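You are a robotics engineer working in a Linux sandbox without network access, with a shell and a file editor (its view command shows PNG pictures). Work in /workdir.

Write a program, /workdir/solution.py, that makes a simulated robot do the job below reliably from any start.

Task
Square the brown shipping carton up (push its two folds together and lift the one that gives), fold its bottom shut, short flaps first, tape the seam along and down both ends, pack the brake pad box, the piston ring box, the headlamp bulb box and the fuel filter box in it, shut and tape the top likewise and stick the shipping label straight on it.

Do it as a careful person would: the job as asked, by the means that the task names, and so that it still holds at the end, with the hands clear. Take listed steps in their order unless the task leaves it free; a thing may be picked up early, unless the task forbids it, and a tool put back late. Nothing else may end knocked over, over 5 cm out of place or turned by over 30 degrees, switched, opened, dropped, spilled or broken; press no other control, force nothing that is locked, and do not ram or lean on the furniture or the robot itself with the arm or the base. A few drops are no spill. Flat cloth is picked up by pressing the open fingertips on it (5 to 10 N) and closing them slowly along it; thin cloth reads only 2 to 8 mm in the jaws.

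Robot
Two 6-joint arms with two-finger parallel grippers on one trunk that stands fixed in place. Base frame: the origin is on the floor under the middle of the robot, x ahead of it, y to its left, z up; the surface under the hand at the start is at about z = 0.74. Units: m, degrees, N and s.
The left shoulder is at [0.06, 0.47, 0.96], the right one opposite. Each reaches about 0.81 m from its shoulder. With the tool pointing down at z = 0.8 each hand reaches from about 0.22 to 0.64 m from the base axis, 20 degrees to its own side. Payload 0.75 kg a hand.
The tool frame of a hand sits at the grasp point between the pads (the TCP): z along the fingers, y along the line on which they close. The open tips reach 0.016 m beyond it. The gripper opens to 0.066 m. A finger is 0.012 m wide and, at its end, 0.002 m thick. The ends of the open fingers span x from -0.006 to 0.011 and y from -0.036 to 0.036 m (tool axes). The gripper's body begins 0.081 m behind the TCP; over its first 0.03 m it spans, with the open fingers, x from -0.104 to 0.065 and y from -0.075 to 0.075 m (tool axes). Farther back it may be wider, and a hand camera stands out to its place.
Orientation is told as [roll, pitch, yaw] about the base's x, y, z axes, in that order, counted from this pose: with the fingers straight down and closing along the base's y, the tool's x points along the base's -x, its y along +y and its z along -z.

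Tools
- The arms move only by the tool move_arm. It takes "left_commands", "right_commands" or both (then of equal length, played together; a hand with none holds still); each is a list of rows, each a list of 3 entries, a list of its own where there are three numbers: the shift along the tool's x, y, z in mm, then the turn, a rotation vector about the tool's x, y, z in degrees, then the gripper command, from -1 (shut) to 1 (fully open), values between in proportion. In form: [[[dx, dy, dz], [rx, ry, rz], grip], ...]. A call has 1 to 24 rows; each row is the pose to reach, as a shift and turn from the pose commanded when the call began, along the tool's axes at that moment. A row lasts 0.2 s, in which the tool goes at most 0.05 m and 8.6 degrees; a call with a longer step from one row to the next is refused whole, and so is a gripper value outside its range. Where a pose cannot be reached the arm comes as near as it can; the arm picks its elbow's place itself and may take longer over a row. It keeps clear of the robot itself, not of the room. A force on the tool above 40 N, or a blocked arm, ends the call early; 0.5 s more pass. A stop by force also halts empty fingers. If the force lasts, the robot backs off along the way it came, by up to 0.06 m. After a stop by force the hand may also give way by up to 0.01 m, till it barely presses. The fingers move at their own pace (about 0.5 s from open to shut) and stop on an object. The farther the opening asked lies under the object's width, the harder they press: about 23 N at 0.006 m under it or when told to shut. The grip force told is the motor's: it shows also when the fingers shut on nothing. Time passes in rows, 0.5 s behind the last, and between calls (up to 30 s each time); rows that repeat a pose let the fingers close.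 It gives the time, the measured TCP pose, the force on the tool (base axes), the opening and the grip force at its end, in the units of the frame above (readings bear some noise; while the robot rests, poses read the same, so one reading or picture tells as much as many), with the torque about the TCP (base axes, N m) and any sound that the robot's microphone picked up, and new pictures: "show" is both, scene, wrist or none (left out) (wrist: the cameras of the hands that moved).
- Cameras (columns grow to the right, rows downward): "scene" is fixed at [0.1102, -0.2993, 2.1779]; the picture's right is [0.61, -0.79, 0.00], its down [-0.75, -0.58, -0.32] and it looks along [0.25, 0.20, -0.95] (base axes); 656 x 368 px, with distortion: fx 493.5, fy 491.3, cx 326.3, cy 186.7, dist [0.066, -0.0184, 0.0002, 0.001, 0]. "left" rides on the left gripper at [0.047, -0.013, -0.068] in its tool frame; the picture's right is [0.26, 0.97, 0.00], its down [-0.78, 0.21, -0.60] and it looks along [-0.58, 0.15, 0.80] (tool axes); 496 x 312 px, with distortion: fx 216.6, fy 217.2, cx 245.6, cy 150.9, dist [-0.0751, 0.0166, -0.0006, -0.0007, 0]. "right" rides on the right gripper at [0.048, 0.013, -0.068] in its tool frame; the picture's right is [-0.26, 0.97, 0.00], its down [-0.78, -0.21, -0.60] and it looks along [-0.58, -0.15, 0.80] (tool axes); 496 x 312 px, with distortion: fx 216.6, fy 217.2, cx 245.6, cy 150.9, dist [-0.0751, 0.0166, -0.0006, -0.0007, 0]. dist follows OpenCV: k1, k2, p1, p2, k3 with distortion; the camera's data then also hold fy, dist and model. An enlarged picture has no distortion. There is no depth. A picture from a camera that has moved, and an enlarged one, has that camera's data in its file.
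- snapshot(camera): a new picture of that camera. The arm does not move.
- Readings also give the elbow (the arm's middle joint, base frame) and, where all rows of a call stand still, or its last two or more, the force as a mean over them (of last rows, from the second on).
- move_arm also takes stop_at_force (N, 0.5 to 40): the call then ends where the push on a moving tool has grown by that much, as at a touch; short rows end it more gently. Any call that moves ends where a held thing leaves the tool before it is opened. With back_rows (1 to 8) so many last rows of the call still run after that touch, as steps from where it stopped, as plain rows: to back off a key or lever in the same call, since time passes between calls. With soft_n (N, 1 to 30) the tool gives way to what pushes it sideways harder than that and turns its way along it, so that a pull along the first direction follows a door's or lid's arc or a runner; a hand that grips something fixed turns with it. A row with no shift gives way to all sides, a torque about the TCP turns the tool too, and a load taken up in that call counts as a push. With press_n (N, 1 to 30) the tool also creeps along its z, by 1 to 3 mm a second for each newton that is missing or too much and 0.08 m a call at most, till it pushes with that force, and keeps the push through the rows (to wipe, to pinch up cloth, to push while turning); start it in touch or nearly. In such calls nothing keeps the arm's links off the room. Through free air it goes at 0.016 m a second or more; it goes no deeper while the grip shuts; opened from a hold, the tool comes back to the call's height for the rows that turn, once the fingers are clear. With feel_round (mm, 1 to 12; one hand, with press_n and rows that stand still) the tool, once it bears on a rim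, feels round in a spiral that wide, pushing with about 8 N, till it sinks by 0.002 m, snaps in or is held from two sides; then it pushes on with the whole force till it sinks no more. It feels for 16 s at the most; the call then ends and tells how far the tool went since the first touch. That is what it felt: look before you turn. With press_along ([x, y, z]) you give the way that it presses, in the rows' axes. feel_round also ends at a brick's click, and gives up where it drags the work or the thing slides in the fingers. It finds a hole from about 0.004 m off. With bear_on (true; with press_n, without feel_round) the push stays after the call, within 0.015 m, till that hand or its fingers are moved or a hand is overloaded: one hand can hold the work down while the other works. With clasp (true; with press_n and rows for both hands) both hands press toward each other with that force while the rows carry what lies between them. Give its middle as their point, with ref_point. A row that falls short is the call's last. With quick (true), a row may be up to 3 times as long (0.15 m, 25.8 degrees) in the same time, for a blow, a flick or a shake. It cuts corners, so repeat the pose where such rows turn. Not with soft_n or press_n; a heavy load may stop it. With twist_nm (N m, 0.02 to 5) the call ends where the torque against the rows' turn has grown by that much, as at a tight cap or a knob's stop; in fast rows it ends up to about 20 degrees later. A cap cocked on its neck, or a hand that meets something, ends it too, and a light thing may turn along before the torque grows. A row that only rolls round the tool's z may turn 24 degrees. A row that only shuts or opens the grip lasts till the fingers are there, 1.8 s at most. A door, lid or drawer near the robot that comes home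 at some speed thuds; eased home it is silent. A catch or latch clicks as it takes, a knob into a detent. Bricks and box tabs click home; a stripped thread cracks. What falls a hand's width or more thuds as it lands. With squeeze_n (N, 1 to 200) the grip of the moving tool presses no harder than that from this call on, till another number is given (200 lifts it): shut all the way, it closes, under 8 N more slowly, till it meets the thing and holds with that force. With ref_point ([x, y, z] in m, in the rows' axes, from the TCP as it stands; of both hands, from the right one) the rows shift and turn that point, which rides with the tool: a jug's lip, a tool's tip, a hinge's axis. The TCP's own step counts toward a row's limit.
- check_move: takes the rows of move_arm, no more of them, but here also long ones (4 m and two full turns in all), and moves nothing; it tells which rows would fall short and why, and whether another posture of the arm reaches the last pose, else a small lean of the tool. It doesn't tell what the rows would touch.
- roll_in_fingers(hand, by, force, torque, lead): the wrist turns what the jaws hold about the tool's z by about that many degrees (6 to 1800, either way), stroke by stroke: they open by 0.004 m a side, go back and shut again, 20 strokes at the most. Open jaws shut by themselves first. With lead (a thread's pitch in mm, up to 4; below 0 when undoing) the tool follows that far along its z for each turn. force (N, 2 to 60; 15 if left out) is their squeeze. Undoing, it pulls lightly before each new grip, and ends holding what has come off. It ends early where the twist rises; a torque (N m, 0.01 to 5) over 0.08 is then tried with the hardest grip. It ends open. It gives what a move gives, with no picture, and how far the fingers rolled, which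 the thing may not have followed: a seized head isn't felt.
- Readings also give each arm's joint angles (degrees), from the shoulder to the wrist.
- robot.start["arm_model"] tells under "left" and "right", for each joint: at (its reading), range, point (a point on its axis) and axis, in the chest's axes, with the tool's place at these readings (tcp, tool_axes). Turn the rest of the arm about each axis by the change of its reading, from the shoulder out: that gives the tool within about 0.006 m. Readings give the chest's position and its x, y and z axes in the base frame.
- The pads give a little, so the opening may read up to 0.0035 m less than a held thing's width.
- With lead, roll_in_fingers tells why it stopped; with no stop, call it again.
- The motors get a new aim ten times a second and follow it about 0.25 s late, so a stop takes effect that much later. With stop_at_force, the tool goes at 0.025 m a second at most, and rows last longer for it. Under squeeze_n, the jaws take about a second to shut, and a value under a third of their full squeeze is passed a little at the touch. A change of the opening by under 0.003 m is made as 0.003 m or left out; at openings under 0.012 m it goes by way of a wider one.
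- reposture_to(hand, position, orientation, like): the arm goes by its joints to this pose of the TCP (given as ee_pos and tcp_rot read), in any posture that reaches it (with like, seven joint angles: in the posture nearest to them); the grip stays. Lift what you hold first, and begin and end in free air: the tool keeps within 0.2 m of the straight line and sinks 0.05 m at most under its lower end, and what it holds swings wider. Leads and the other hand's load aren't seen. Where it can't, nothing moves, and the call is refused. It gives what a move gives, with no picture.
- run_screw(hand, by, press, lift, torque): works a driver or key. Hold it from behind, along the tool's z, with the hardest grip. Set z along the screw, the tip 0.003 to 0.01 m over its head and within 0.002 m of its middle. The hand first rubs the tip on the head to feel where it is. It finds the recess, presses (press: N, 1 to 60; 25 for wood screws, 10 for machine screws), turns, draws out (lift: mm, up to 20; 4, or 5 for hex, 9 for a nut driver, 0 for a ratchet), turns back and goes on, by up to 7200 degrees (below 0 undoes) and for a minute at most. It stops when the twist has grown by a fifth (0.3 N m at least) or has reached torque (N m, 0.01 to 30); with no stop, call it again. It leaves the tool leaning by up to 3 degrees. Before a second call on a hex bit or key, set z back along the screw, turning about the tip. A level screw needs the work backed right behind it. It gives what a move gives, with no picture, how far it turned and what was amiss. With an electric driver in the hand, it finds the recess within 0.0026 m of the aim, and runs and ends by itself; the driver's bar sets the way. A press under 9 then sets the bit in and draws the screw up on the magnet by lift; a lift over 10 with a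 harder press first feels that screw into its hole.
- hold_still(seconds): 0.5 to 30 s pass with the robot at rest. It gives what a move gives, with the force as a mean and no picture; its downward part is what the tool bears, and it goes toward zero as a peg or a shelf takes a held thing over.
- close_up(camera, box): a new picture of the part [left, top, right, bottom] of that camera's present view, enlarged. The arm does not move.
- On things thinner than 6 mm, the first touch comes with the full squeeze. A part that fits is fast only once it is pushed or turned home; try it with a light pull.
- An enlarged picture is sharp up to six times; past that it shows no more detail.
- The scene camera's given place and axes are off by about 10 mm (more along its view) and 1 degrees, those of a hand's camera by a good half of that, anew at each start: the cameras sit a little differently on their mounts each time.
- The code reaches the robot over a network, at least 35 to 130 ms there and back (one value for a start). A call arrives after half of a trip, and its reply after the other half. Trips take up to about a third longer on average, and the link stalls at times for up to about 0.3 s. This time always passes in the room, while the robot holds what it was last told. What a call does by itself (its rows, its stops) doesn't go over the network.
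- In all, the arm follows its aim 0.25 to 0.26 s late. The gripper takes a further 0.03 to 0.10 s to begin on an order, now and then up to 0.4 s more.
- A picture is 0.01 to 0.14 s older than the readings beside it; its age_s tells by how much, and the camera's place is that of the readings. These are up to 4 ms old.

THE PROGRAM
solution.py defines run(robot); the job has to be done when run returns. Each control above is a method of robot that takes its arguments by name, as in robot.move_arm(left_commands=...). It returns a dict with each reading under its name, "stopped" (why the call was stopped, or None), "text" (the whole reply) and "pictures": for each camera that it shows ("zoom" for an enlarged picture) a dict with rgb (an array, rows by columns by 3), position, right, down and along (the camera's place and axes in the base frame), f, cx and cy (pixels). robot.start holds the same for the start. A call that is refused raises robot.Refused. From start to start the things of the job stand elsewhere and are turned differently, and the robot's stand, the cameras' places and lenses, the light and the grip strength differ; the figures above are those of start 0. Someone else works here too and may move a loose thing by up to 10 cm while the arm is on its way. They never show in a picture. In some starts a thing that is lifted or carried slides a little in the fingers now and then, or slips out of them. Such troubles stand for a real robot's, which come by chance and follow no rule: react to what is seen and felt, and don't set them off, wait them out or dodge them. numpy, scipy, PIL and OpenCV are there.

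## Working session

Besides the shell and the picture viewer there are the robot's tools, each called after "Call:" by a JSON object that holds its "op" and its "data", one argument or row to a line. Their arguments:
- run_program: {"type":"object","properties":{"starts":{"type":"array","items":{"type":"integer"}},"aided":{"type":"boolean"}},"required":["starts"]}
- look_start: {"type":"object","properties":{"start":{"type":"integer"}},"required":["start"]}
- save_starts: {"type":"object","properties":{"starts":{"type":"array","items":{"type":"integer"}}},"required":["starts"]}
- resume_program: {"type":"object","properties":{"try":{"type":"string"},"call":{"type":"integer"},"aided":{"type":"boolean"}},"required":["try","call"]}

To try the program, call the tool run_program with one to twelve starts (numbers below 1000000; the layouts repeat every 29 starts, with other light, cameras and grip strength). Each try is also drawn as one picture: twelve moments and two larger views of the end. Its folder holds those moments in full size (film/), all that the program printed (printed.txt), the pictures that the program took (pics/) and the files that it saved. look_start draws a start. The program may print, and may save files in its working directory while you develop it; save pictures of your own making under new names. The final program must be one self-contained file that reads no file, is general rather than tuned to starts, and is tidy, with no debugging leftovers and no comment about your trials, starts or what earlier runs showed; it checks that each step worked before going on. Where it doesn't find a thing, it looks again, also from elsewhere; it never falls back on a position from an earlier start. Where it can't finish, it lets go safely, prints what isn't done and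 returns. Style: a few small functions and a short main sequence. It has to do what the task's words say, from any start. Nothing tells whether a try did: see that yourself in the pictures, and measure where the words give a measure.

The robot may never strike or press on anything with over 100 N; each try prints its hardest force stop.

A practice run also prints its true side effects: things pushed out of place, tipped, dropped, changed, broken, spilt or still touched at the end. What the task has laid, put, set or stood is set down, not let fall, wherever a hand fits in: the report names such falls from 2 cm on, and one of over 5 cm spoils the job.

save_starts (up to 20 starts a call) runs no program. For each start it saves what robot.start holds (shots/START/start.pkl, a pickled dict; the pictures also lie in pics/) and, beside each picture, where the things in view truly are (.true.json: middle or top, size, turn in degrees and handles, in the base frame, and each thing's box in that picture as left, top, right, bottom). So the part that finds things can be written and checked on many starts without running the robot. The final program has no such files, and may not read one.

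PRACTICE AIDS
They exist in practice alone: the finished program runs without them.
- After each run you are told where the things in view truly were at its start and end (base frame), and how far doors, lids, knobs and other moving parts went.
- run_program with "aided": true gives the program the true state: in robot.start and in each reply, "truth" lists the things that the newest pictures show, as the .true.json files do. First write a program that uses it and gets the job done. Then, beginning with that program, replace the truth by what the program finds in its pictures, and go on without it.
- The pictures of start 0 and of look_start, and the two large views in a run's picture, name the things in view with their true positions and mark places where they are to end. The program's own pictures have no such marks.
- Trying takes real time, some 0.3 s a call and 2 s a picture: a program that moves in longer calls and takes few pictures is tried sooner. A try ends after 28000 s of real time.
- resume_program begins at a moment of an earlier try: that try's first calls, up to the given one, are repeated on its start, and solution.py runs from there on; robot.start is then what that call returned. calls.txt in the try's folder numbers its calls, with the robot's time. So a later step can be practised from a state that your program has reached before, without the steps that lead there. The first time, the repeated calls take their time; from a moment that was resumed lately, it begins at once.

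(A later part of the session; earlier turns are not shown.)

Call:
{"op": "run_program", "data": {
  "starts": [0],
  "aided": true
}}

```text
start 0: the program ran to its end; ended at 3 s after 9 calls; force stops 0; side effects: none; picture: runs/003_start0/film.png
truly, at the start (base frame, m): brake pad box middle [0.385, -0.308, 0.764], turned -11.0 degrees; brown shipping carton inside top [0.425, 0.125, 0.828], turned -90.0 degrees; piston ring box middle [0.372, -0.407, 0.76], turned -4.0 degrees; headlamp bulb box middle [0.534, -0.327, 0.769], turned -6.0 degrees; fuel filter box middle [0.521, -0.426, 0.768], turned -9.0 degrees; shipping label middle [0.555, 0.522, 0.824], turned -90.0 degrees; brown shipping carton left bottom flap middle [0.38, 0.16, 0.749], turned to 0.0 degrees (shut 90.0, open 0.0); brown shipping carton front bottom flap middle [0.376, 0.125, 0.742], turned to 0.0 degrees (shut 90.0, open 0.0); brown shipping carton left wall middle [0.47, 0.16, 0.749], turned to 2.0 degrees (shut 90.0, open 0.0); brown shipping carton back bottom flap middle [0.376, -0.045, 0.752], turned to 0.0 degrees (shut 90.0, open 0.0); brown shipping carton back wall middle [0.47, -0.045, 0.752], turned to 178.0 degrees (shut 90.0, open 0.0); brown shipping carton left top flap middle [0.56, 0.16, 0.749], turned to 0.0 degrees (shut 90.0, open 0.0); brown shipping carton front top flap middle [0.564, 0.125, 0.742], turned to 0.0 degrees (shut 90.0, open 0.0); brown shipping carton back top flap middle [0.564, -0.045, 0.752], turned to 0.0 degrees (shut 90.0, open 0.0); spares board middle [0.463, -0.368, 0.75], turned -97.0 degrees; red tape gun middle [0.494, 0.375, 0.778], turned 0.0 degrees
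truly, at the end (base frame, m): brake pad box middle [0.385, -0.308, 0.764], turned -11.0 degrees; brown shipping carton inside top [0.425, 0.125, 0.828], turned -90.0 degrees; piston ring box middle [0.372, -0.407, 0.76], turned -4.0 degrees; headlamp bulb box middle [0.534, -0.327, 0.769], turned -6.0 degrees; fuel filter box middle [0.521, -0.426, 0.768], turned -9.0 degrees; shipping label middle [0.555, 0.522, 0.824], turned -90.0 degrees; brown shipping carton left bottom flap middle [0.38, 0.16, 0.749], turned to 0.0 degrees (shut 90.0, open 0.0); brown shipping carton front bottom flap middle [0.376, 0.125, 0.742], turned to 0.0 degrees (shut 90.0, open 0.0); brown shipping carton back bottom flap middle [0.376, -0.045, 0.752], turned to 0.0 degrees (shut 90.0, open 0.0); brown shipping carton left wall middle [0.47, 0.16, 0.749], turned to 2.0 degrees (shut 90.0, open 0.0); brown shipping carton back wall middle [0.47, -0.045, 0.752], turned to 178.0 degrees (shut 90.0, open 0.0); brown shipping carton left top flap middle [0.56, 0.16, 0.749], turned to 0.0 degrees (shut 90.0, open 0.0); brown shipping carton front top flap middle [0.564, 0.125, 0.742], turned to 0.0 degrees (shut 90.0, open 0.0); brown shipping carton back top flap middle [0.564, -0.045, 0.752], turned to 0.0 degrees (shut 90.0, open 0.0); spares board middle [0.463, -0.368, 0.75], turned -97.0 degrees; red tape gun middle [0.494, 0.375, 0.778], turned 0.0 degrees
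truly, parts that move: brown shipping carton left bottom flap turns from 90 (shut) to 0 (open) degrees: 0 at the start, 0 to 0 on the way, 0 at the end; brown shipping carton front bottom flap turns from 90 (shut) to 0 (open) degrees: 0 at the start, 0 to 0 on the way, 0 at the end; brown shipping carton left wall turns from 90 (shut) to 0 (open) degrees: 2 at the start, 2 to 2 on the way, 2 at the end; brown shipping carton back bottom flap turns from 90 (shut) to 0 (open) degrees: 0 at the start, 0 to 0 on the way, 0 at the end; brown shipping carton back wall turns from 90 (shut) to 0 (open) degrees: 178 at the start, 178 to 178 on the way, 178 at the end; brown shipping carton left top flap turns from 90 (shut) to 0 (open) degrees: 0 at the start, 0 to 0 on the way, 0 at the end; brown shipping carton front top flap turns from 90 (shut) to 0 (open) degrees: 0 at the start, 0 to 0 on the way, 0 at the end; brown shipping carton back top flap turns from 90 (shut) to 0 (open) degrees: 0 at the start, 0 to 0 on the way, 0 at the end
.534, -0.327, 0.769], 'size': [0.078, 0.04, 0.04], 'yaw': -6.0, 'tilt': 0, 'foot_top_z': [0.749, 0.789]}, {'name': 'fuel filter box', 'centre': [0.521, -0.426, 0.768], 'size': [0.088, 0.038, 0.038], 'yaw': -9.0, 'tilt': 0, 'foot_top_z': [0.749, 0.787]}, {'name': 'shipping label', 'centre': [0.555, 0.522, 0.824], 'size': [0.076, 0.114, 0.0], 'yaw': -90.0, 'tilt': 0, 'foot_top_z': [0.823, 0.825]}, {'name': 'brown shipping carton left bottom flap', 'centre': [0.38, 0.16, 0.749], 'handles': [[0.345, 0.133, 0.75]], 'moves': 'turns', 'axis': [0.0, -1.0, 0.03], 'pivot': [0.423, 0.16, 0.749], 'now': 0.0, 'shut_open': [90.0, 0.0]}, {'name': 'brown shipping carton front bottom flap', 'centre': [0.376, 0.125, 0.742], 'handles': [[0.341, 0.164, 0.742]],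 'moves': 'turns', 'axis': [0.0, 1.0, 0.0], 'pivot': [0.419, 0.125, 0.742], 'now': 0.0, 'shut_open': [90.0, 0.0]}, {'name': 'brown shipping carton back bottom flap', 'centre': [0.376, -0.045, 0.752], 'handles': [[0.341, -0.084, 0.752]], 'moves': 'turns', 'axis': [0.0, -1.0, 0.0], 'pivot': [0.419, -0.045, 0.752], 'now': 0.0, 'shut_open': [90.0, 0.0]}, {'name': 'brown shipping carton left wall', 'centre': [0.47, 0.16, 0.749], 'moves': 'turns', 'axis': [-1.0, 0.0, 0.0], 'pivot': [0.47, 0.075, 0.75], 'now': 2.0, 'shut_open': [90.0, 0.0]}, {'name': 'brown shipping carton back wall', 'centre': [0.47, -0.045, 0.752], 'moves': 'turns', 'axis': [-1.0, 0.0, 0.0], 'pivot': [0.47, -0.165, 0.75], 'now': 178.0, 'shut_open': [90.0, 0.0]}, {'name': 'brown shipping carton left top flap', 'centre': [0.56, 0.16, 0.749], 'handles': [[0.595, 0.16, 0.749]], 'moves': 'turns', 'axis': [0.0, 1.0, -0.03], 'pivot': [0.517, 0.16, 0.749], 'now': 0.0, 'shut_open': [90.0, 0.0]}, {'name': 'brown shipping carton front top flap', 'centre': [0.564, 0.125, 0.742], 'handles': [[0.599, 0.125, 0.742]], 'moves': 'turns', 'axis': [0.0, -1.0, 0.0], 'pivot': [0.521, 0.125, 0.742], 'now': 0.0, 'shut_open': [90.0, 0.0]}, {'name': 'brown shipping carton back top flap', 'centre': [0.564, -0.045, 0.752], 'handles': [[0.599, -0.045, 0.752]], 'moves': 'turns', 'axis': [0.0, 1.0, 0.0], 'pivot': [0.521, -0.045, 0.752], 'now': 0.0, 'shut_open': [90.0, 0.0]}, {'name': 'spares board', 'centre': [0.463, -0.368, 0.75], 'size': [0.21, 0.34, 0.021], 'yaw': -97.0, 'tilt': 0, 'foot_top_z': [0.74, 0.761]}, {'name': 'red tape gun', 'centre': [0.494, 0.375, 0.778], 'size': [0.307, 0.125, 0.058], 'yaw': 0.0, 'tilt': 0, 'foot_top_z': [0.749, 0.807], 'handles': [[0.4, 0.358, 0.778]]}]
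```

```bash
cd /workdir; ls -R runs/003_start0; cut -c1-600 runs/003_start0/printed.txt; cat runs/003_start0/calls.txt
```

```text
runs/003_start0:
calls.txt
film
film.png
pics
printed.txt
solution.py
z0.png
z1.png
z2.png
z3.png
z4.png
z5.png
z6.png
z7.png

runs/003_start0/film:
00_0s.png
01_0s.png
02_0s.png
03_3s.png
04_3s.png
05_3s.png
06_3s.png
07_3s.png
08_3s.png
09_3s.png
10_3s.png
11_3s.png

runs/003_start0/pics:
000_left.json
000_left.png
000_right.json
000_right.png
000_scene.json
000_scene.png
001_zoom.json
001_zoom.png
002_zoom.json
002_zoom.png
003_zoom.json
003_zoom.png
004_zoom.json
004_zoom.png
005_zoom.json
005_zoom.png
006_zoom.json
006_zoom.png
007_zoom.json
007_zoom.png
008_zoom.json
008_zoom.png
009_left.json
009_left.png
009_scene.json
009_scene.png
dict_keys(['stopped', 'text', 'time_s', 'left_ee_pos', 'left_tcp_rot', 'left_ft_force', 'left_torque', 'left_finger_gap', 'left_grasp_force', 'left_joint angles', 'left_elbow', 'right_ee_pos', 'right_tcp_rot', 'right_ft_force', 'right_torque', 'right_finger_gap', 'right_grasp_force', 'right_joint angles', 'right_elbow', 'chest position', 'chest axes', 'truth', 'pictures', 'arm_model'])
[{'name': 'brake pad box', 'centre': [0.385, -0.308, 0.764], 'size': [0.085, 0.052, 0.03], 'yaw': -11.0, 'tilt': 0, 'foot_top_z': [0.749, 0.779]}, {'name': 'brown shipping carton inside', 'top': [0.425, 0.125, 0.828], 'size': [0.228, 0.158], 'yaw': -90.0}, {'name': 'piston ring box', 'centre': [0.372, -0.407, 0.76], 'size': [0.075, 0.055, 0.022], 'yaw': -4.0, 'tilt': 0, 'foot_top_z': [0.749, 0.771]}, {'name': 'headlamp bulb box', 'centre': [0.534, -0.327, 0.769], 'size': [0.078, 0.04, 0.04], 'yaw': -6.0, 'tilt': 0, 'foot_top_z': [0.749, 0.789]}, {'name': 'fuel filter box', 'centre': [0.521, -0
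['Refused', 'start']
{'position': array([ 0.1102, -0.2993,  2.1779]), 'right': array([ 0.6124, -0.7906,  0.    ]), 'down': array([-0.7489, -0.5801, -0.3204]), 'along': array([ 0.2533,  0.1962, -0.9473]), 'f': 1119.6, 'cx': 162.1, 'cy': 399.4, 'age_s': 0.066, 'rgb': (373, 656, 3)}
{'position': array([ 0.1102, -0.2993,  2.1779]), 'right': array([ 0.6124, -0.7906,  0.    ]), 'down': array([-0.7489, -0.5801, -0.3204]), 'along': array([ 0.2533,  0.1962, -0.9473]), 'f': 2646.1, 'cx': 68.4, 'cy': 917.7, 'age_s': 0.063, 'rgb': (373, 656, 3)}
{'position': array([ 0.1102, -0.2993,  2.1779]), 'right': array([ 0.6124, -0.7906,  0.    ]), 'down': array([-0.7489, -0.5801, -0.3204]), 'along': array([ 0.2533,  0.1962, -0.9473]), 'f': 2630.9, 'cx': -273.5, 'cy': 700.8, 'age_s': 0.086, 'rgb': (373, 656, 3)}
{'position': array([ 0.1102, -0.2993,  2.1779]), 'right': array([ 0.6124, -0.7906,  0.    ]), 'down': array([-0.7489, -0.5801, -0.3204]), 'along': array([ 0.2533,  0.1962, -0.9473]), 'f': 2633.9, 'cx': 148.7, 'cy': 702.9, 'age_s': 0.067, 'rgb': (373, 656, 3)}
{'position': array([ 0.1102, -0.2993,  2.1779]), 'right': array([ 0.6124, -0.7906,  0.    ]), 'down': array([-0.7489, -0.5801, -0.3204]), 'along': array([ 0.2533,  0.1962, -0.9473]), 'f': 2295.4, 'cx': -59.5, 'cy': 473.7, 'age_s': 0.073, 'rgb': (373, 656, 3)}
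{'position': array([ 0.1102, -0.2993,  2.1779]), 'right': array([ 0.6124, -0.7906,  0.    ]), 'down': array([-0.7489, -0.5801, -0.3204]), 'along': array([ 0.2533,  0.1962, -0.9473]), 'f': 1603.3, 'cx': 638.7, 'cy': 492.0, 'age_s': 0.077, 'rgb': (373, 656, 3)}
{'position': array([ 0.1102, -0.2993,  2.1779]), 'right': array([ 0.6124, -0.7906,  0.    ]), 'down': array([-0.7489, -0.5801, -0.3204]), 'along': array([ 0.2533,  0.1962, -0.9473]), 'f': 3064.6, 'cx': 738.4, 'cy': 694.4, 'age_s': 0.07, 'rgb': (373, 656, 3)}
{'position': array([ 0.1102, -0.2993,  2.1779]), 'right': array([ 0.6124, -0.7906,  0.    ]), 'down': array([-0.7489, -0.5801, -0.3204]), 'along': array([ 0.2533,  0.1962, -0.9473]), 'f': 2840.0, 'cx': 921.8, 'cy': 871.0, 'age_s': 0.087, 'rgb': (373, 656, 3)}
5.75 times; it has an f, cx and cy of its own
time_s: 2.9
left_ee_pos: [0.3328, 0.1161, 1.0301]
left_tcp_rot: [0.9, 0.8, -0.2]
left_ft_force: [-3.6, 5.0, -3.0]
left_torque: [-0.13, -0.11, 0.0]
left_finger_gap: 0.0659
left_grasp_force: 0.2
left_joint angles: [52.3, 18.4, 0.0, 70.9, 0.1, 91.9, 52.1]
left_elbow: [0.152, 0.3501, 1.226]
right_ee_pos: [0.3224, -0.1441, 1.0447]
right_tcp_rot: [-0.8, 0.5, 0.2]
right_ft_force: [-1.1, -2.4, -1.1]
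right_torque: [0.12, -0.04, 0.05]
right_finger_gap: 0.0659
right_grasp_force: 0.1
right_joint angles: [51.2, 12.2, 0.0, 77.1, 0.0, 91.7, 50.9]
right_elbow: [0.1361, -0.375, 1.2409]
left joints allow a turn about the tool's z of: [220.0, -120.0]
chest position: [-0.0, 0.0, 0.9601]
chest axes: [[1.0, 0.0, 0.0], [0.0, 1.0, 0.0], [0.0, 0.0, 1.0]]
dict_keys(['stopped', 'text', 'time_s', 'left_ee_pos', 'left_tcp_rot', 'left_ft_force', 'left_torque', 'left_finger_gap', 'left_grasp_force', 'left_joint angles', 'left_elbow', 'right_ee_pos', 'right_tcp_rot', 'right_ft_force', 'right_torque', 'right_finger_gap', 'right_grasp_force', 'right_joint angles', 'right_elbow', "left joints allow a turn about the tool's z of", 'chest position', 'chest axes', 'truth', 'pictures'])
[{'name': 'brake pad box', 'centre': [0.385, -0.308, 0.764], 'size': [0.085, 0.052, 0.03], 'yaw': -11.0, 'tilt': 0, 'foot_top_z': [0.749, 0.779]}, {'name': 'brown shipping carton inside', 'top': [0.425, 0.125, 0.828], 'size': [0.228, 0.158], 'yaw': -90.0}, {'name': 'piston ring box', 'centre': [0.372, -0.407, 0.76], 'size': [0.075, 0.055, 0.022], 'yaw': -4.0, 'tilt': 0, 'foot_top_z': [0.749, 0.771]}, {'name': 'headlamp bulb box', 'centre': [0.534, -0.327, 0.769], 'size': [0.078, 0.04, 0.04], 'yaw': -6.0, 'tilt': 0, 'foot_top_z': [0.749, 0.789]}, {'name': 'fuel filter box', 'centre': [0.521, -0
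1 0.1 s close_up
2 0.3 s close_up
3 0.6 s close_up
4 0.9 s close_up
5 1.1 s close_up
6 1.4 s close_up
7 1.6 s close_up
8 1.9 s close_up
9 2.9 s move_arm
```

```bash
cd /workdir; cat > mont.py <<'EOF'
import sys
from PIL import Image, ImageDraw
out,cols=sys.argv[1],int(sys.argv[2])
fs=sys.argv[3:]
sc=1.0
if fs[0].startswith('x'): 
    try: sc=float(fs[0][1:]); fs=fs[1:]
    except: pass
ims=[Image.open(f).convert('RGB') for f in fs]
ims=[i.resize((int(i.width*sc),int(i.height*sc)),Image.LANCZOS) for i in ims]
w=max(i.width for i in ims);h=max(i.height for i in ims)
rows=(len(ims)+cols-1)//cols
M=Image.new('RGB',(w*cols,h*rows))
for k,i in enumerate(ims):
    ImageDraw.Draw(i).text((3,3),fs[k].split('/')[-1],fill=(0,255,255))
    M.paste(i,((k%cols)*w,(k//cols)*h))
M.save(out)
EOF
python3 mont.py v/a.png 2 runs/003_start0/z[1-4].png runs/003_start0/z[5-7].png runs/003_start0/z0.png
```

```text
(no output)
```

View /workdir/v/a.png

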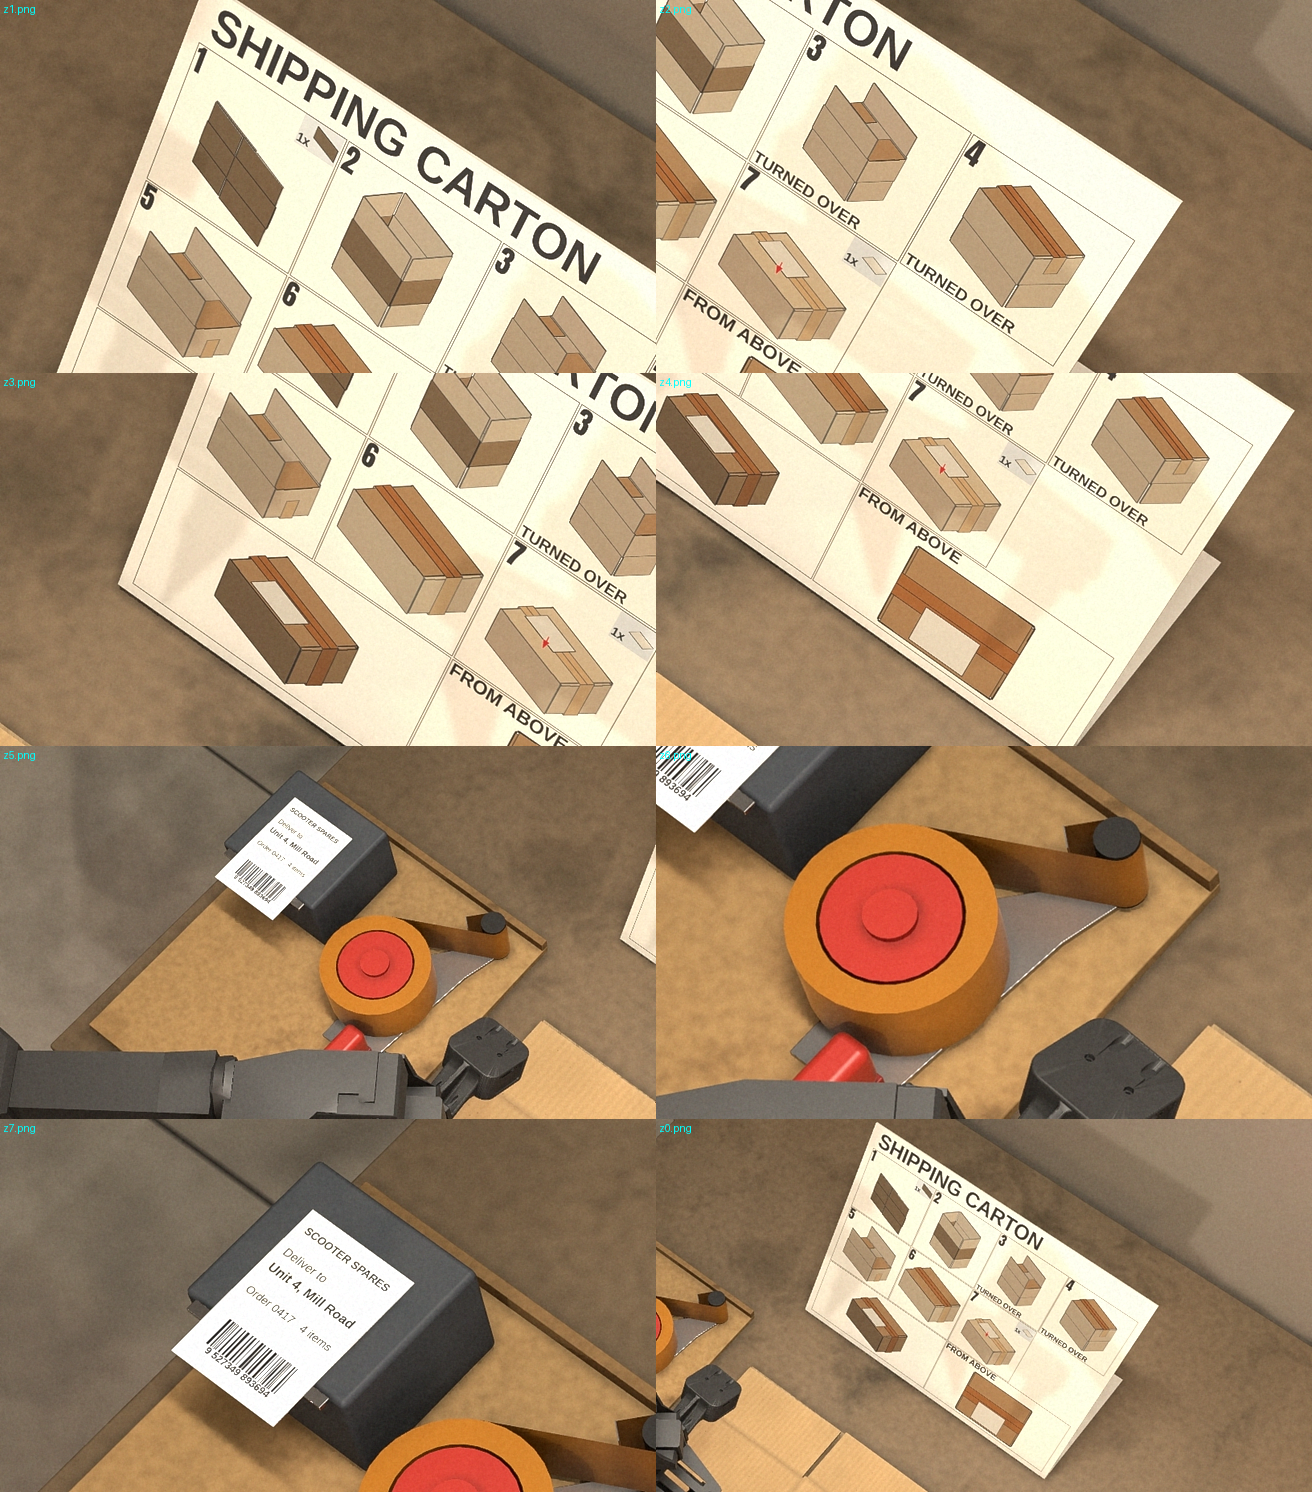

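View /workdir/runs/003_start0/film.png

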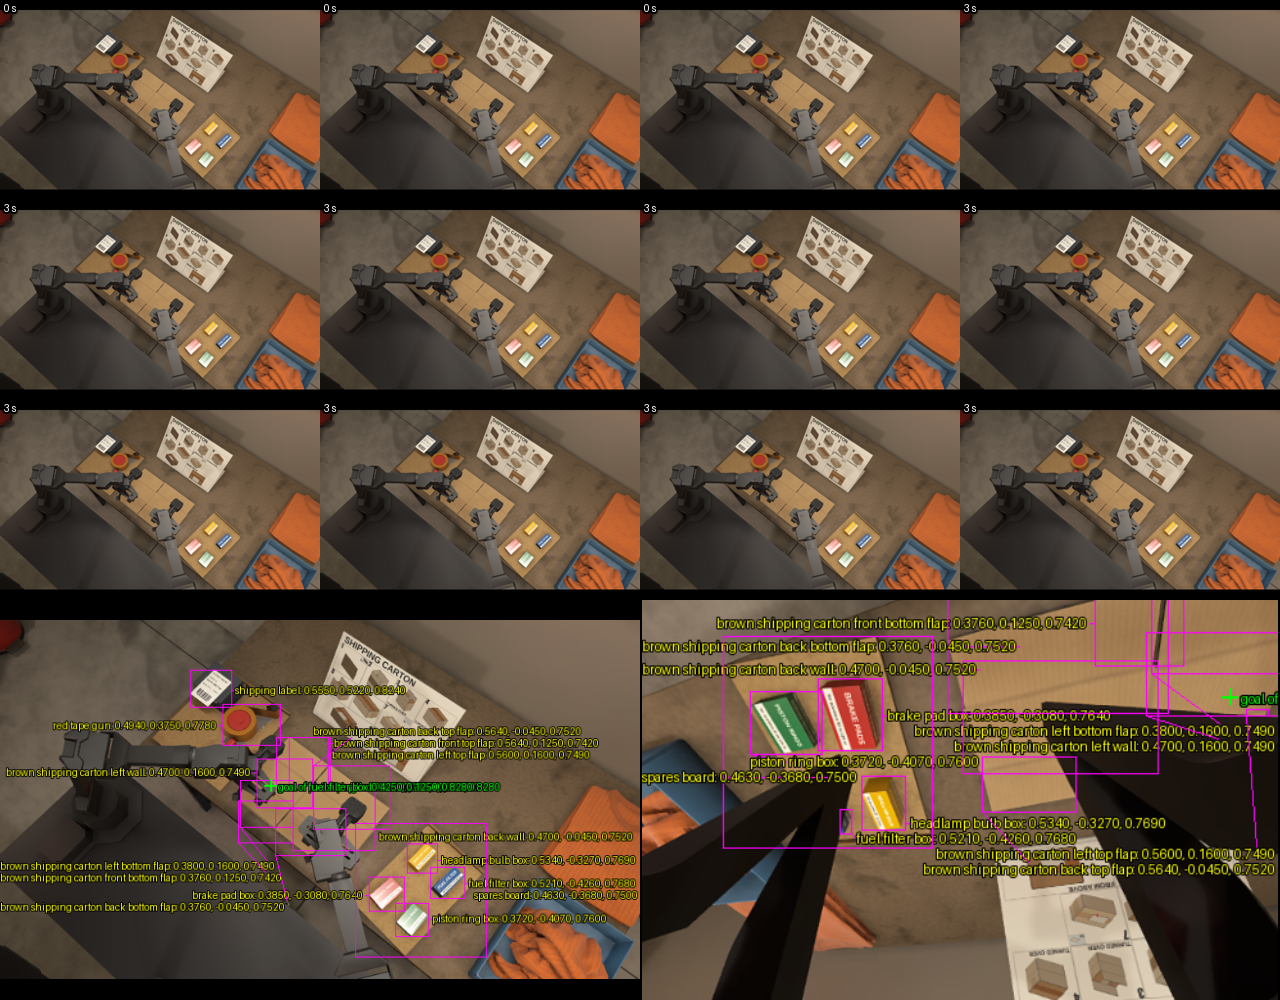

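View /workdir/v/m1.png

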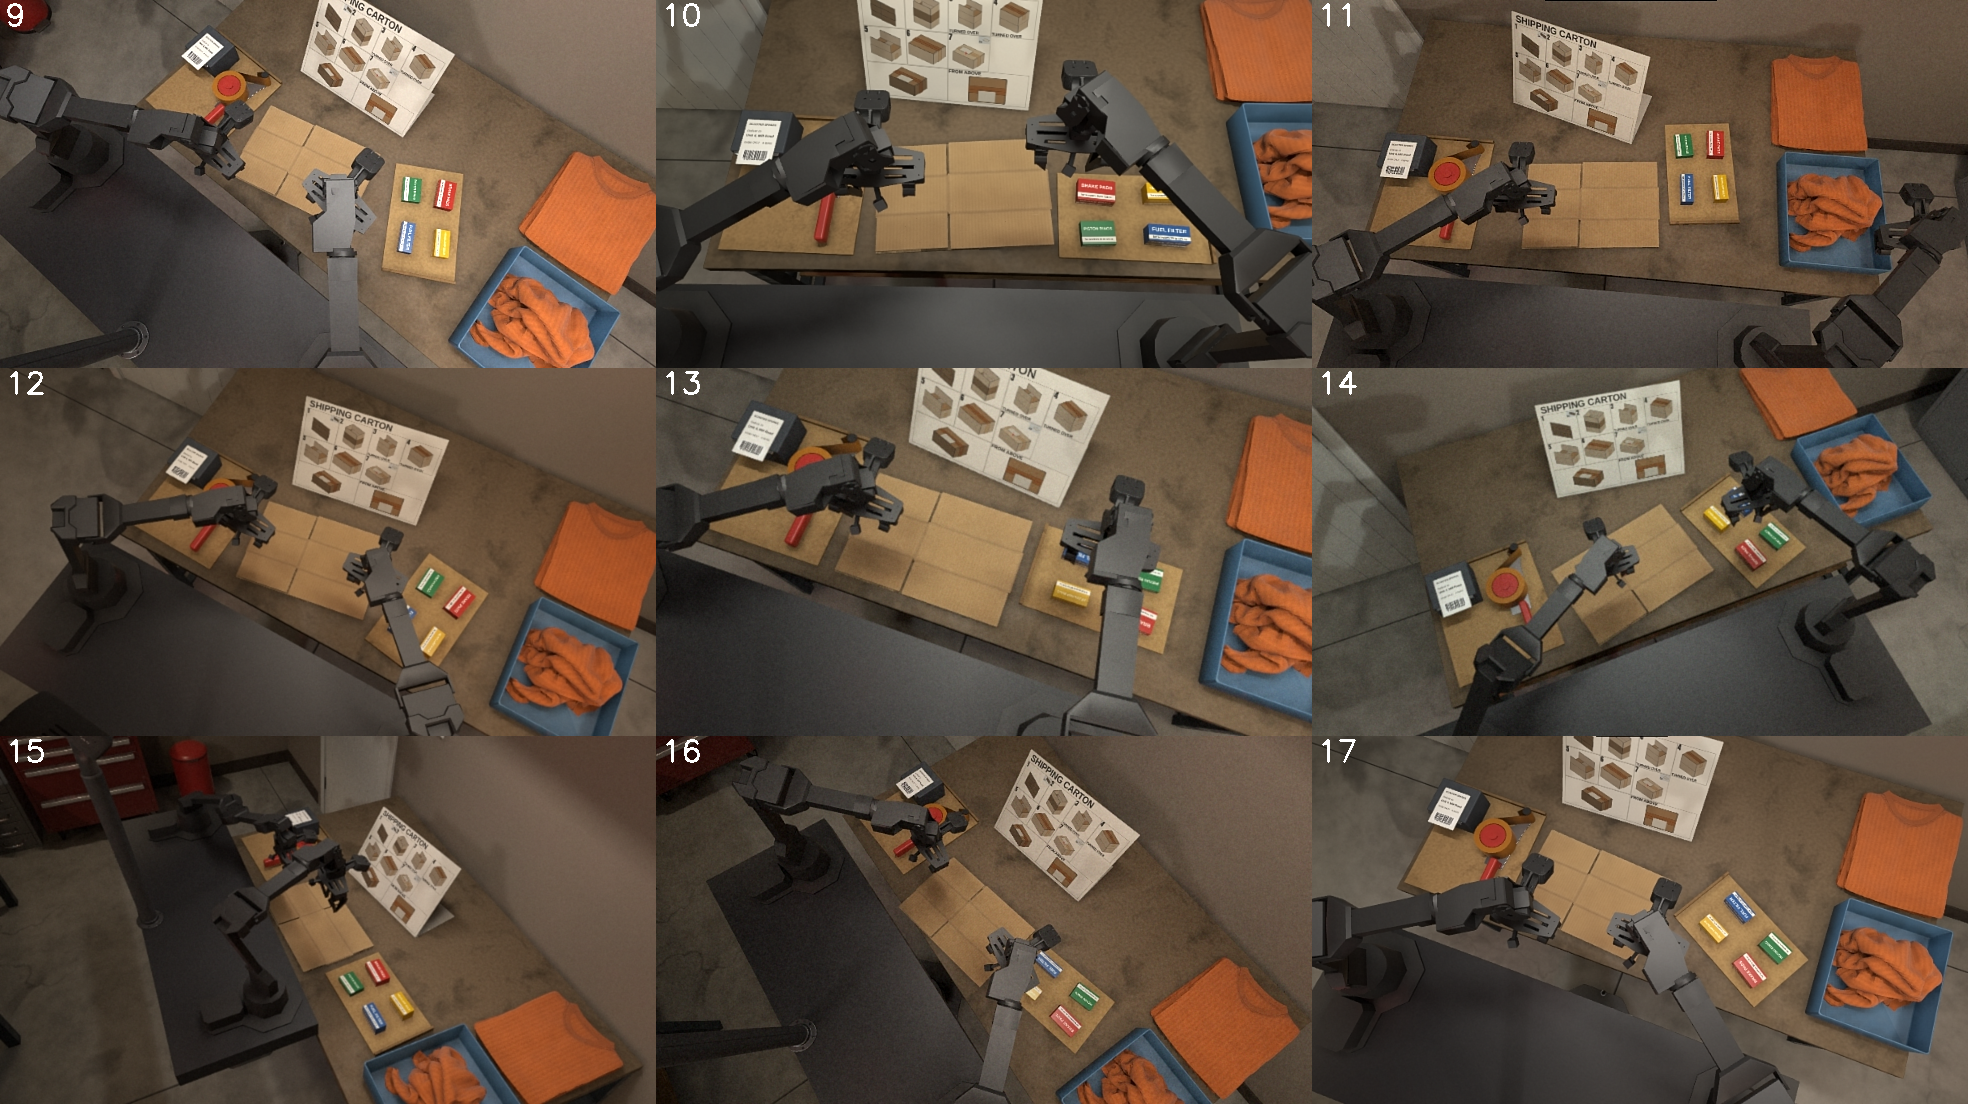

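View /workdir/v/m2.png

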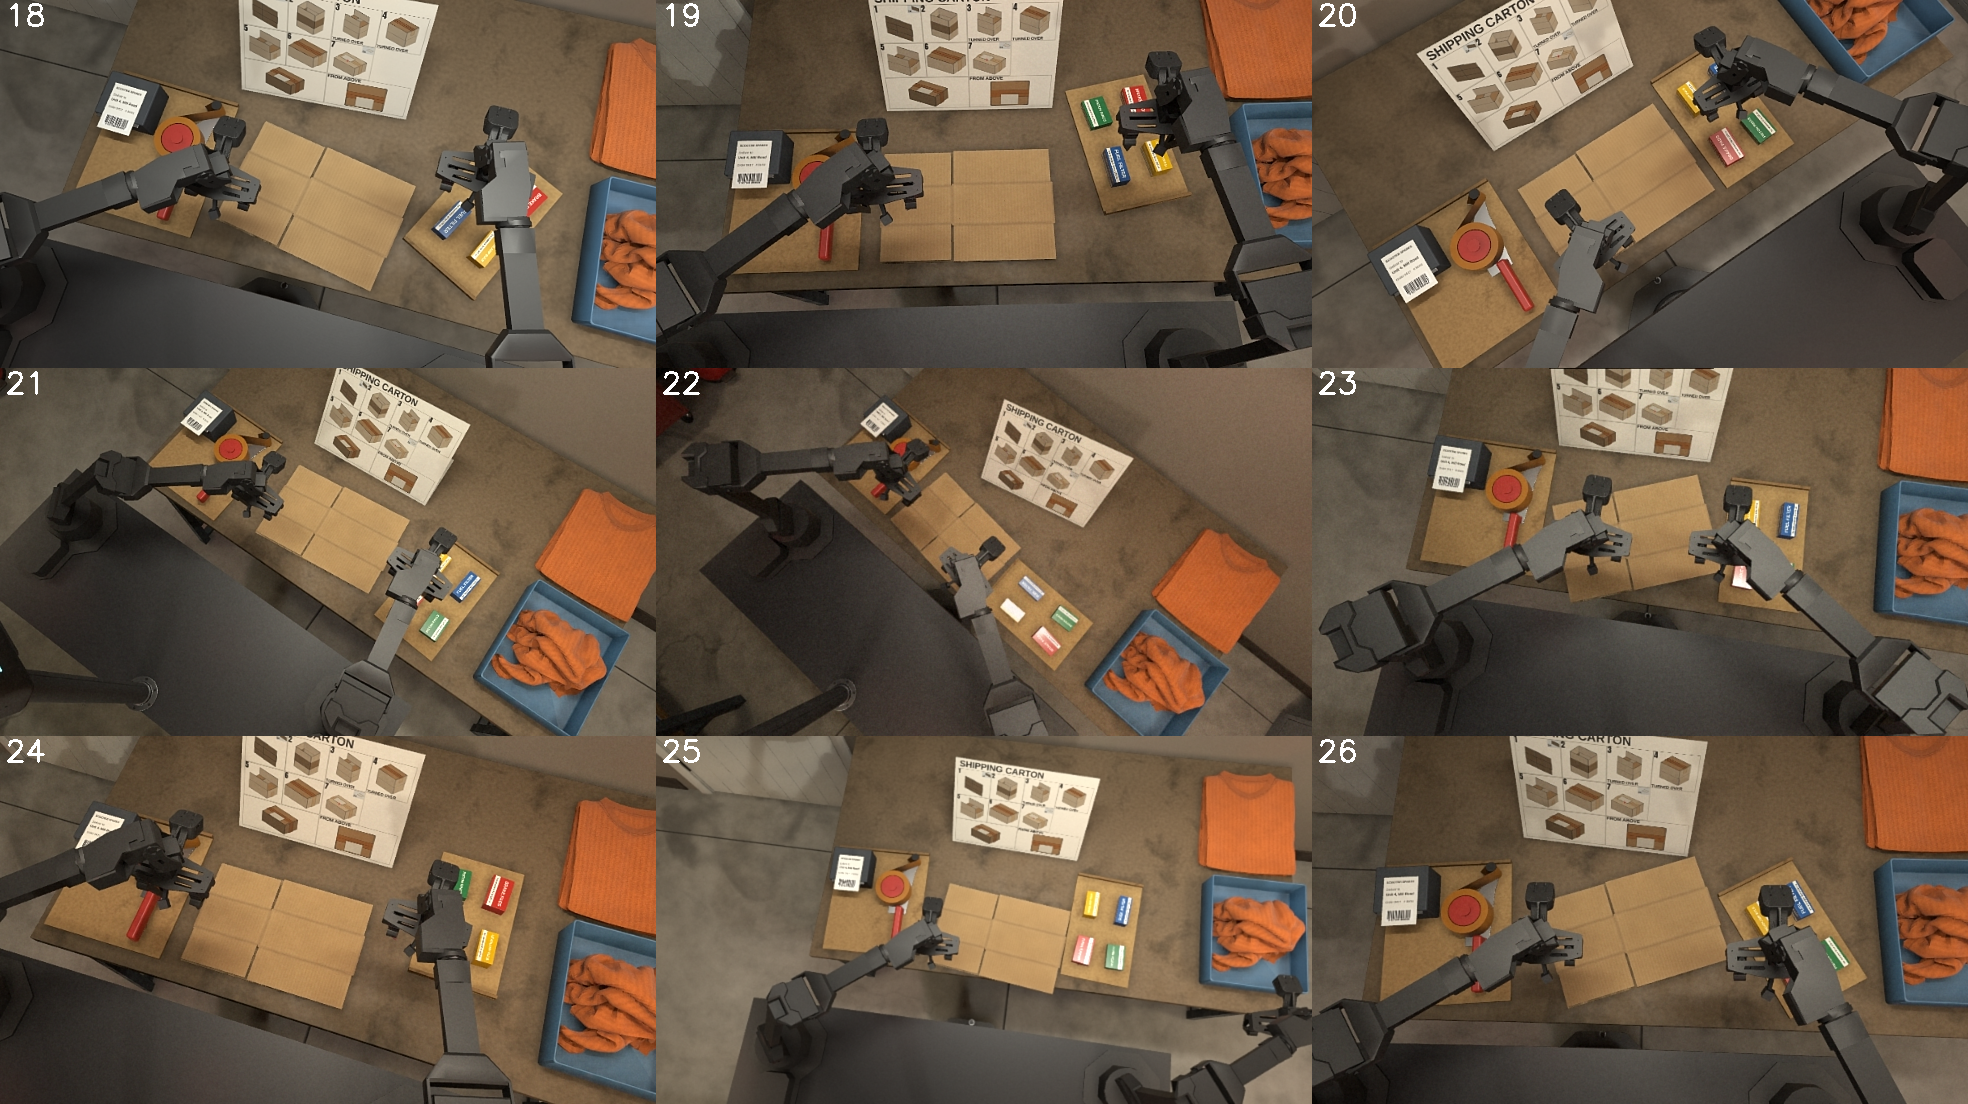

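```bash
cd /workdir; python3 -c "
import pickle, numpy as np, json
for n in range(29):
    s=pickle.load(open(f'shots/{n}/start.pkl','rb'))
    T={}
    for c in ['scene','left','right']:
        for x in json.load(open(f'shots/{n}/pics/000_{c}.true.json'))['things']: T[x['name']]=x
    def g(k):
        if k not in T: return '-'*20
        x=T[k]; p=x.get('centre',x.get('top')); return '%.3f %6.3f %5.0f'%(p[0],p[1],x['yaw'])
    print('%2d'%n, np.round(s['pictures']['scene']['position'],2), int(s['pictures']['scene']['f']),'|',g('brown shipping carton inside'),'|',g('red tape gun'),'|',g('shipping label'),'|',g('spares board'),'|',s['chest position'], s['arm_model']['left']['point'][1])
"
```

```text
 0 [ 0.11 -0.3   2.18] 493 | 0.425  0.125   -90 | 0.494  0.375     0 | 0.555  0.522   -90 | 0.463 -0.368   -97 | [-0.0, 0.0, 0.9601] [0.06, 0.47, 0.0]
 1 [-0.09 -0.13  2.15] 493 | 0.365  0.110   -99 | 0.438  0.363     1 | 0.498  0.510   -89 | 0.491 -0.389  -180 | [-0.0, -0.0, 0.9601] [0.06, 0.47, 0.0]
 2 [ 0.2  -0.09  1.88] 493 | 0.402  0.001   -95 | 0.427  0.316    -3 | 0.496  0.459   -93 | 0.435 -0.402    86 | [-0.0001, -0.0, 0.96] [0.06, 0.47, 0.0]
 3 [ 0.09 -0.15  1.88] 477 | 0.370 -0.008   -96 | -------------------- | 0.504  0.413   -92 | 0.507 -0.492  -103 | [0.0001, 0.0, 0.9601] [0.06, 0.47, 0.0]
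 4 [ 0.22 -0.18  1.84] 493 | 0.375  0.075   -90 | 0.444  0.325     0 | 0.505  0.472   -90 | 0.471 -0.371   100 | [-0.0003, -0.0, 0.96] [0.06, 0.47, 0.0]
 5 [ 0.17 -0.78  1.5 ] 407 | 0.421  0.065   -85 | 0.445  0.315     3 | 0.499  0.465   -87 | 0.418 -0.406     3 | [0.0002, -0.0001, 0.9601] [0.06, 0.47, 0.0]
 6 [ 0.27 -0.39  1.85] 382 | 0.430  0.020   -83 | 0.488  0.275    -1 | 0.551  0.421   -91 | 0.547 -0.471    12 | [0.0001, -0.0001, 0.9601] [0.06, 0.47, 0.0]
 7 [ 0.01 -0.21  2.16] 493 | 0.393 -0.004   -99 | 0.473  0.266     1 | 0.533  0.414   -89 | 0.487 -0.420   -93 | [0.0, 0.0, 0.9601] [0.06, 0.47, 0.0]
 8 [ 0.21 -0.07  1.86] 430 | 0.430  0.080   -91 | 0.524  0.373    -1 | 0.588  0.519   -91 | 0.535 -0.364    98 | [0.0001, 0.0001, 0.96] [0.06, 0.47, 0.0]
 9 [ 0.22 -0.31  1.83] 355 | 0.391  0.052   -78 | 0.457  0.320    -3 | 0.526  0.464   -93 | 0.538 -0.418   118 | [-0.0, -0.0001, 0.96] [0.06, 0.47, 0.0]
10 [-0.01 -0.11  1.8 ] 468 | 0.367  0.024   -86 | 0.438  0.263    -2 | 0.504  0.408   -92 | 0.368 -0.451   179 | [-0.0001, 0.0001, 0.96] [0.06, 0.47, 0.0]
11 [ 0.07 -0.16  1.98] 420 | 0.387  0.086   -85 | -------------------- | 0.505  0.572   -90 | -------------------- | [-0.0, 0.0001, 0.9597] [0.06, 0.47, 0.0]
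12 [ 0.   -0.25  2.17] 493 | 0.389  0.097   -81 | 0.438  0.358    -2 | 0.505  0.503   -92 | 0.448 -0.361    81 | [0.0001, -0.0, 0.9599] [0.06, 0.47, 0.0]
13 [ 0.1  -0.31  1.86] 477 | 0.358 -0.017   -90 | 0.438  0.226     0 | 0.499  0.373   -90 | 0.440 -0.504     0 | [0.0001, 0.0002, 0.96] [0.06, 0.47, 0.0]
14 [-0.09  0.1   2.13] 493 | 0.361 -0.004   -77 | 0.455  0.270     3 | 0.510  0.419   -87 | 0.435 -0.443   -71 | [-0.0001, 0.0001, 0.96] [0.06, 0.47, 0.0]
15 [-0.12 -1.3   2.13] 493 | 0.301 -0.066   -87 | 0.415  0.218     3 | 0.468  0.368   -87 | 0.404 -0.549  -177 | [0.0, -0.0001, 0.9601] [0.06, 0.47, 0.0]
16 [ 0.26 -0.26  1.85] 323 | 0.327  0.120   -79 | 0.462  0.407     4 | 0.514  0.558   -86 | 0.481 -0.322    13 | [-0.0002, 0.0001, 0.9599] [0.06, 0.47, 0.0]
17 [ 0.2  -0.17  1.87] 389 | 0.426  0.155   -94 | -------------------- | 0.539  0.524   -90 | 0.492 -0.381   -30 | [-0.0, 0.0, 0.9601] [0.06, 0.47, 0.0]
18 [ 0.2  -0.16  1.9 ] 493 | 0.389  0.007  -100 | 0.436  0.258    -2 | 0.503  0.402   -92 | 0.487 -0.476    62 | [-0.0001, 0.0, 0.96] [0.06, 0.47, 0.0]
19 [ 0.09 -0.08  1.87] 493 | 0.375  0.025   -90 | 0.444  0.275     0 | 0.505  0.422   -90 | 0.574 -0.453   102 | [0.0, 0.0001, 0.9602] [0.06, 0.47, 0.0]
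20 [0.26 0.07 1.87] 468 | 0.425  0.075   -90 | 0.493  0.326     0 | 0.555  0.472   -90 | 0.490 -0.345   -90 | [-0.0001, 0.0, 0.9598] [0.06, 0.47, 0.0]
21 [ 0.05 -0.43  2.17] 485 | 0.446 -0.042   -85 | 0.474  0.274    -2 | 0.541  0.418   -92 | 0.499 -0.504   -95 | [-0.0001, 0.0, 0.9599] [0.06, 0.47, 0.0]
22 [ 0.23 -0.17  1.88] 323 | 0.361  0.194   -95 | 0.455  0.427    -1 | 0.518  0.573   -91 | 0.374 -0.292     0 | [0.0001, -0.0001, 0.9599] [0.06, 0.47, 0.0]
23 [0.17 0.03 1.86] 419 | 0.329  0.138   -69 | 0.433  0.410     0 | 0.493  0.557   -90 | 0.436 -0.267   -89 | [-0.0002, -0.0001, 0.9601] [0.06, 0.47, 0.0]
24 [ 0.08 -0.29  1.89] 493 | 0.375  0.025   -90 | -------------------- | 0.505  0.422   -90 | 0.586 -0.495    88 | [0.0, -0.0001, 0.96] [0.06, 0.47, 0.0]
25 [ 0.13 -0.09  2.3 ] 493 | 0.433  0.005   -97 | 0.538  0.260     2 | 0.594  0.409   -88 | -------------------- | [0.0, -0.0, 0.9599] [0.06, 0.47, 0.0]
26 [ 0.19 -0.14  1.89] 480 | 0.388 -0.053   -71 | 0.444  0.263     5 | 0.492  0.415   -85 | -------------------- | [0.0002, 0.0, 0.96] [0.06, 0.47, 0.0]
27 [ 0.21 -0.39  1.93] 409 | 0.438  0.194   -90 | -------------------- | 0.605  0.572   -90 | -------------------- | [-0.0002, 0.0, 0.9601] [0.06, 0.47, 0.0]
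28 [ 0.14 -0.03  1.82] 493 | 0.452  0.163   -98 | 0.532  0.415    -5 | 0.605  0.556   -95 | -------------------- | [0.0001, 0.0002, 0.96] [0.06, 0.47, 0.0]
```

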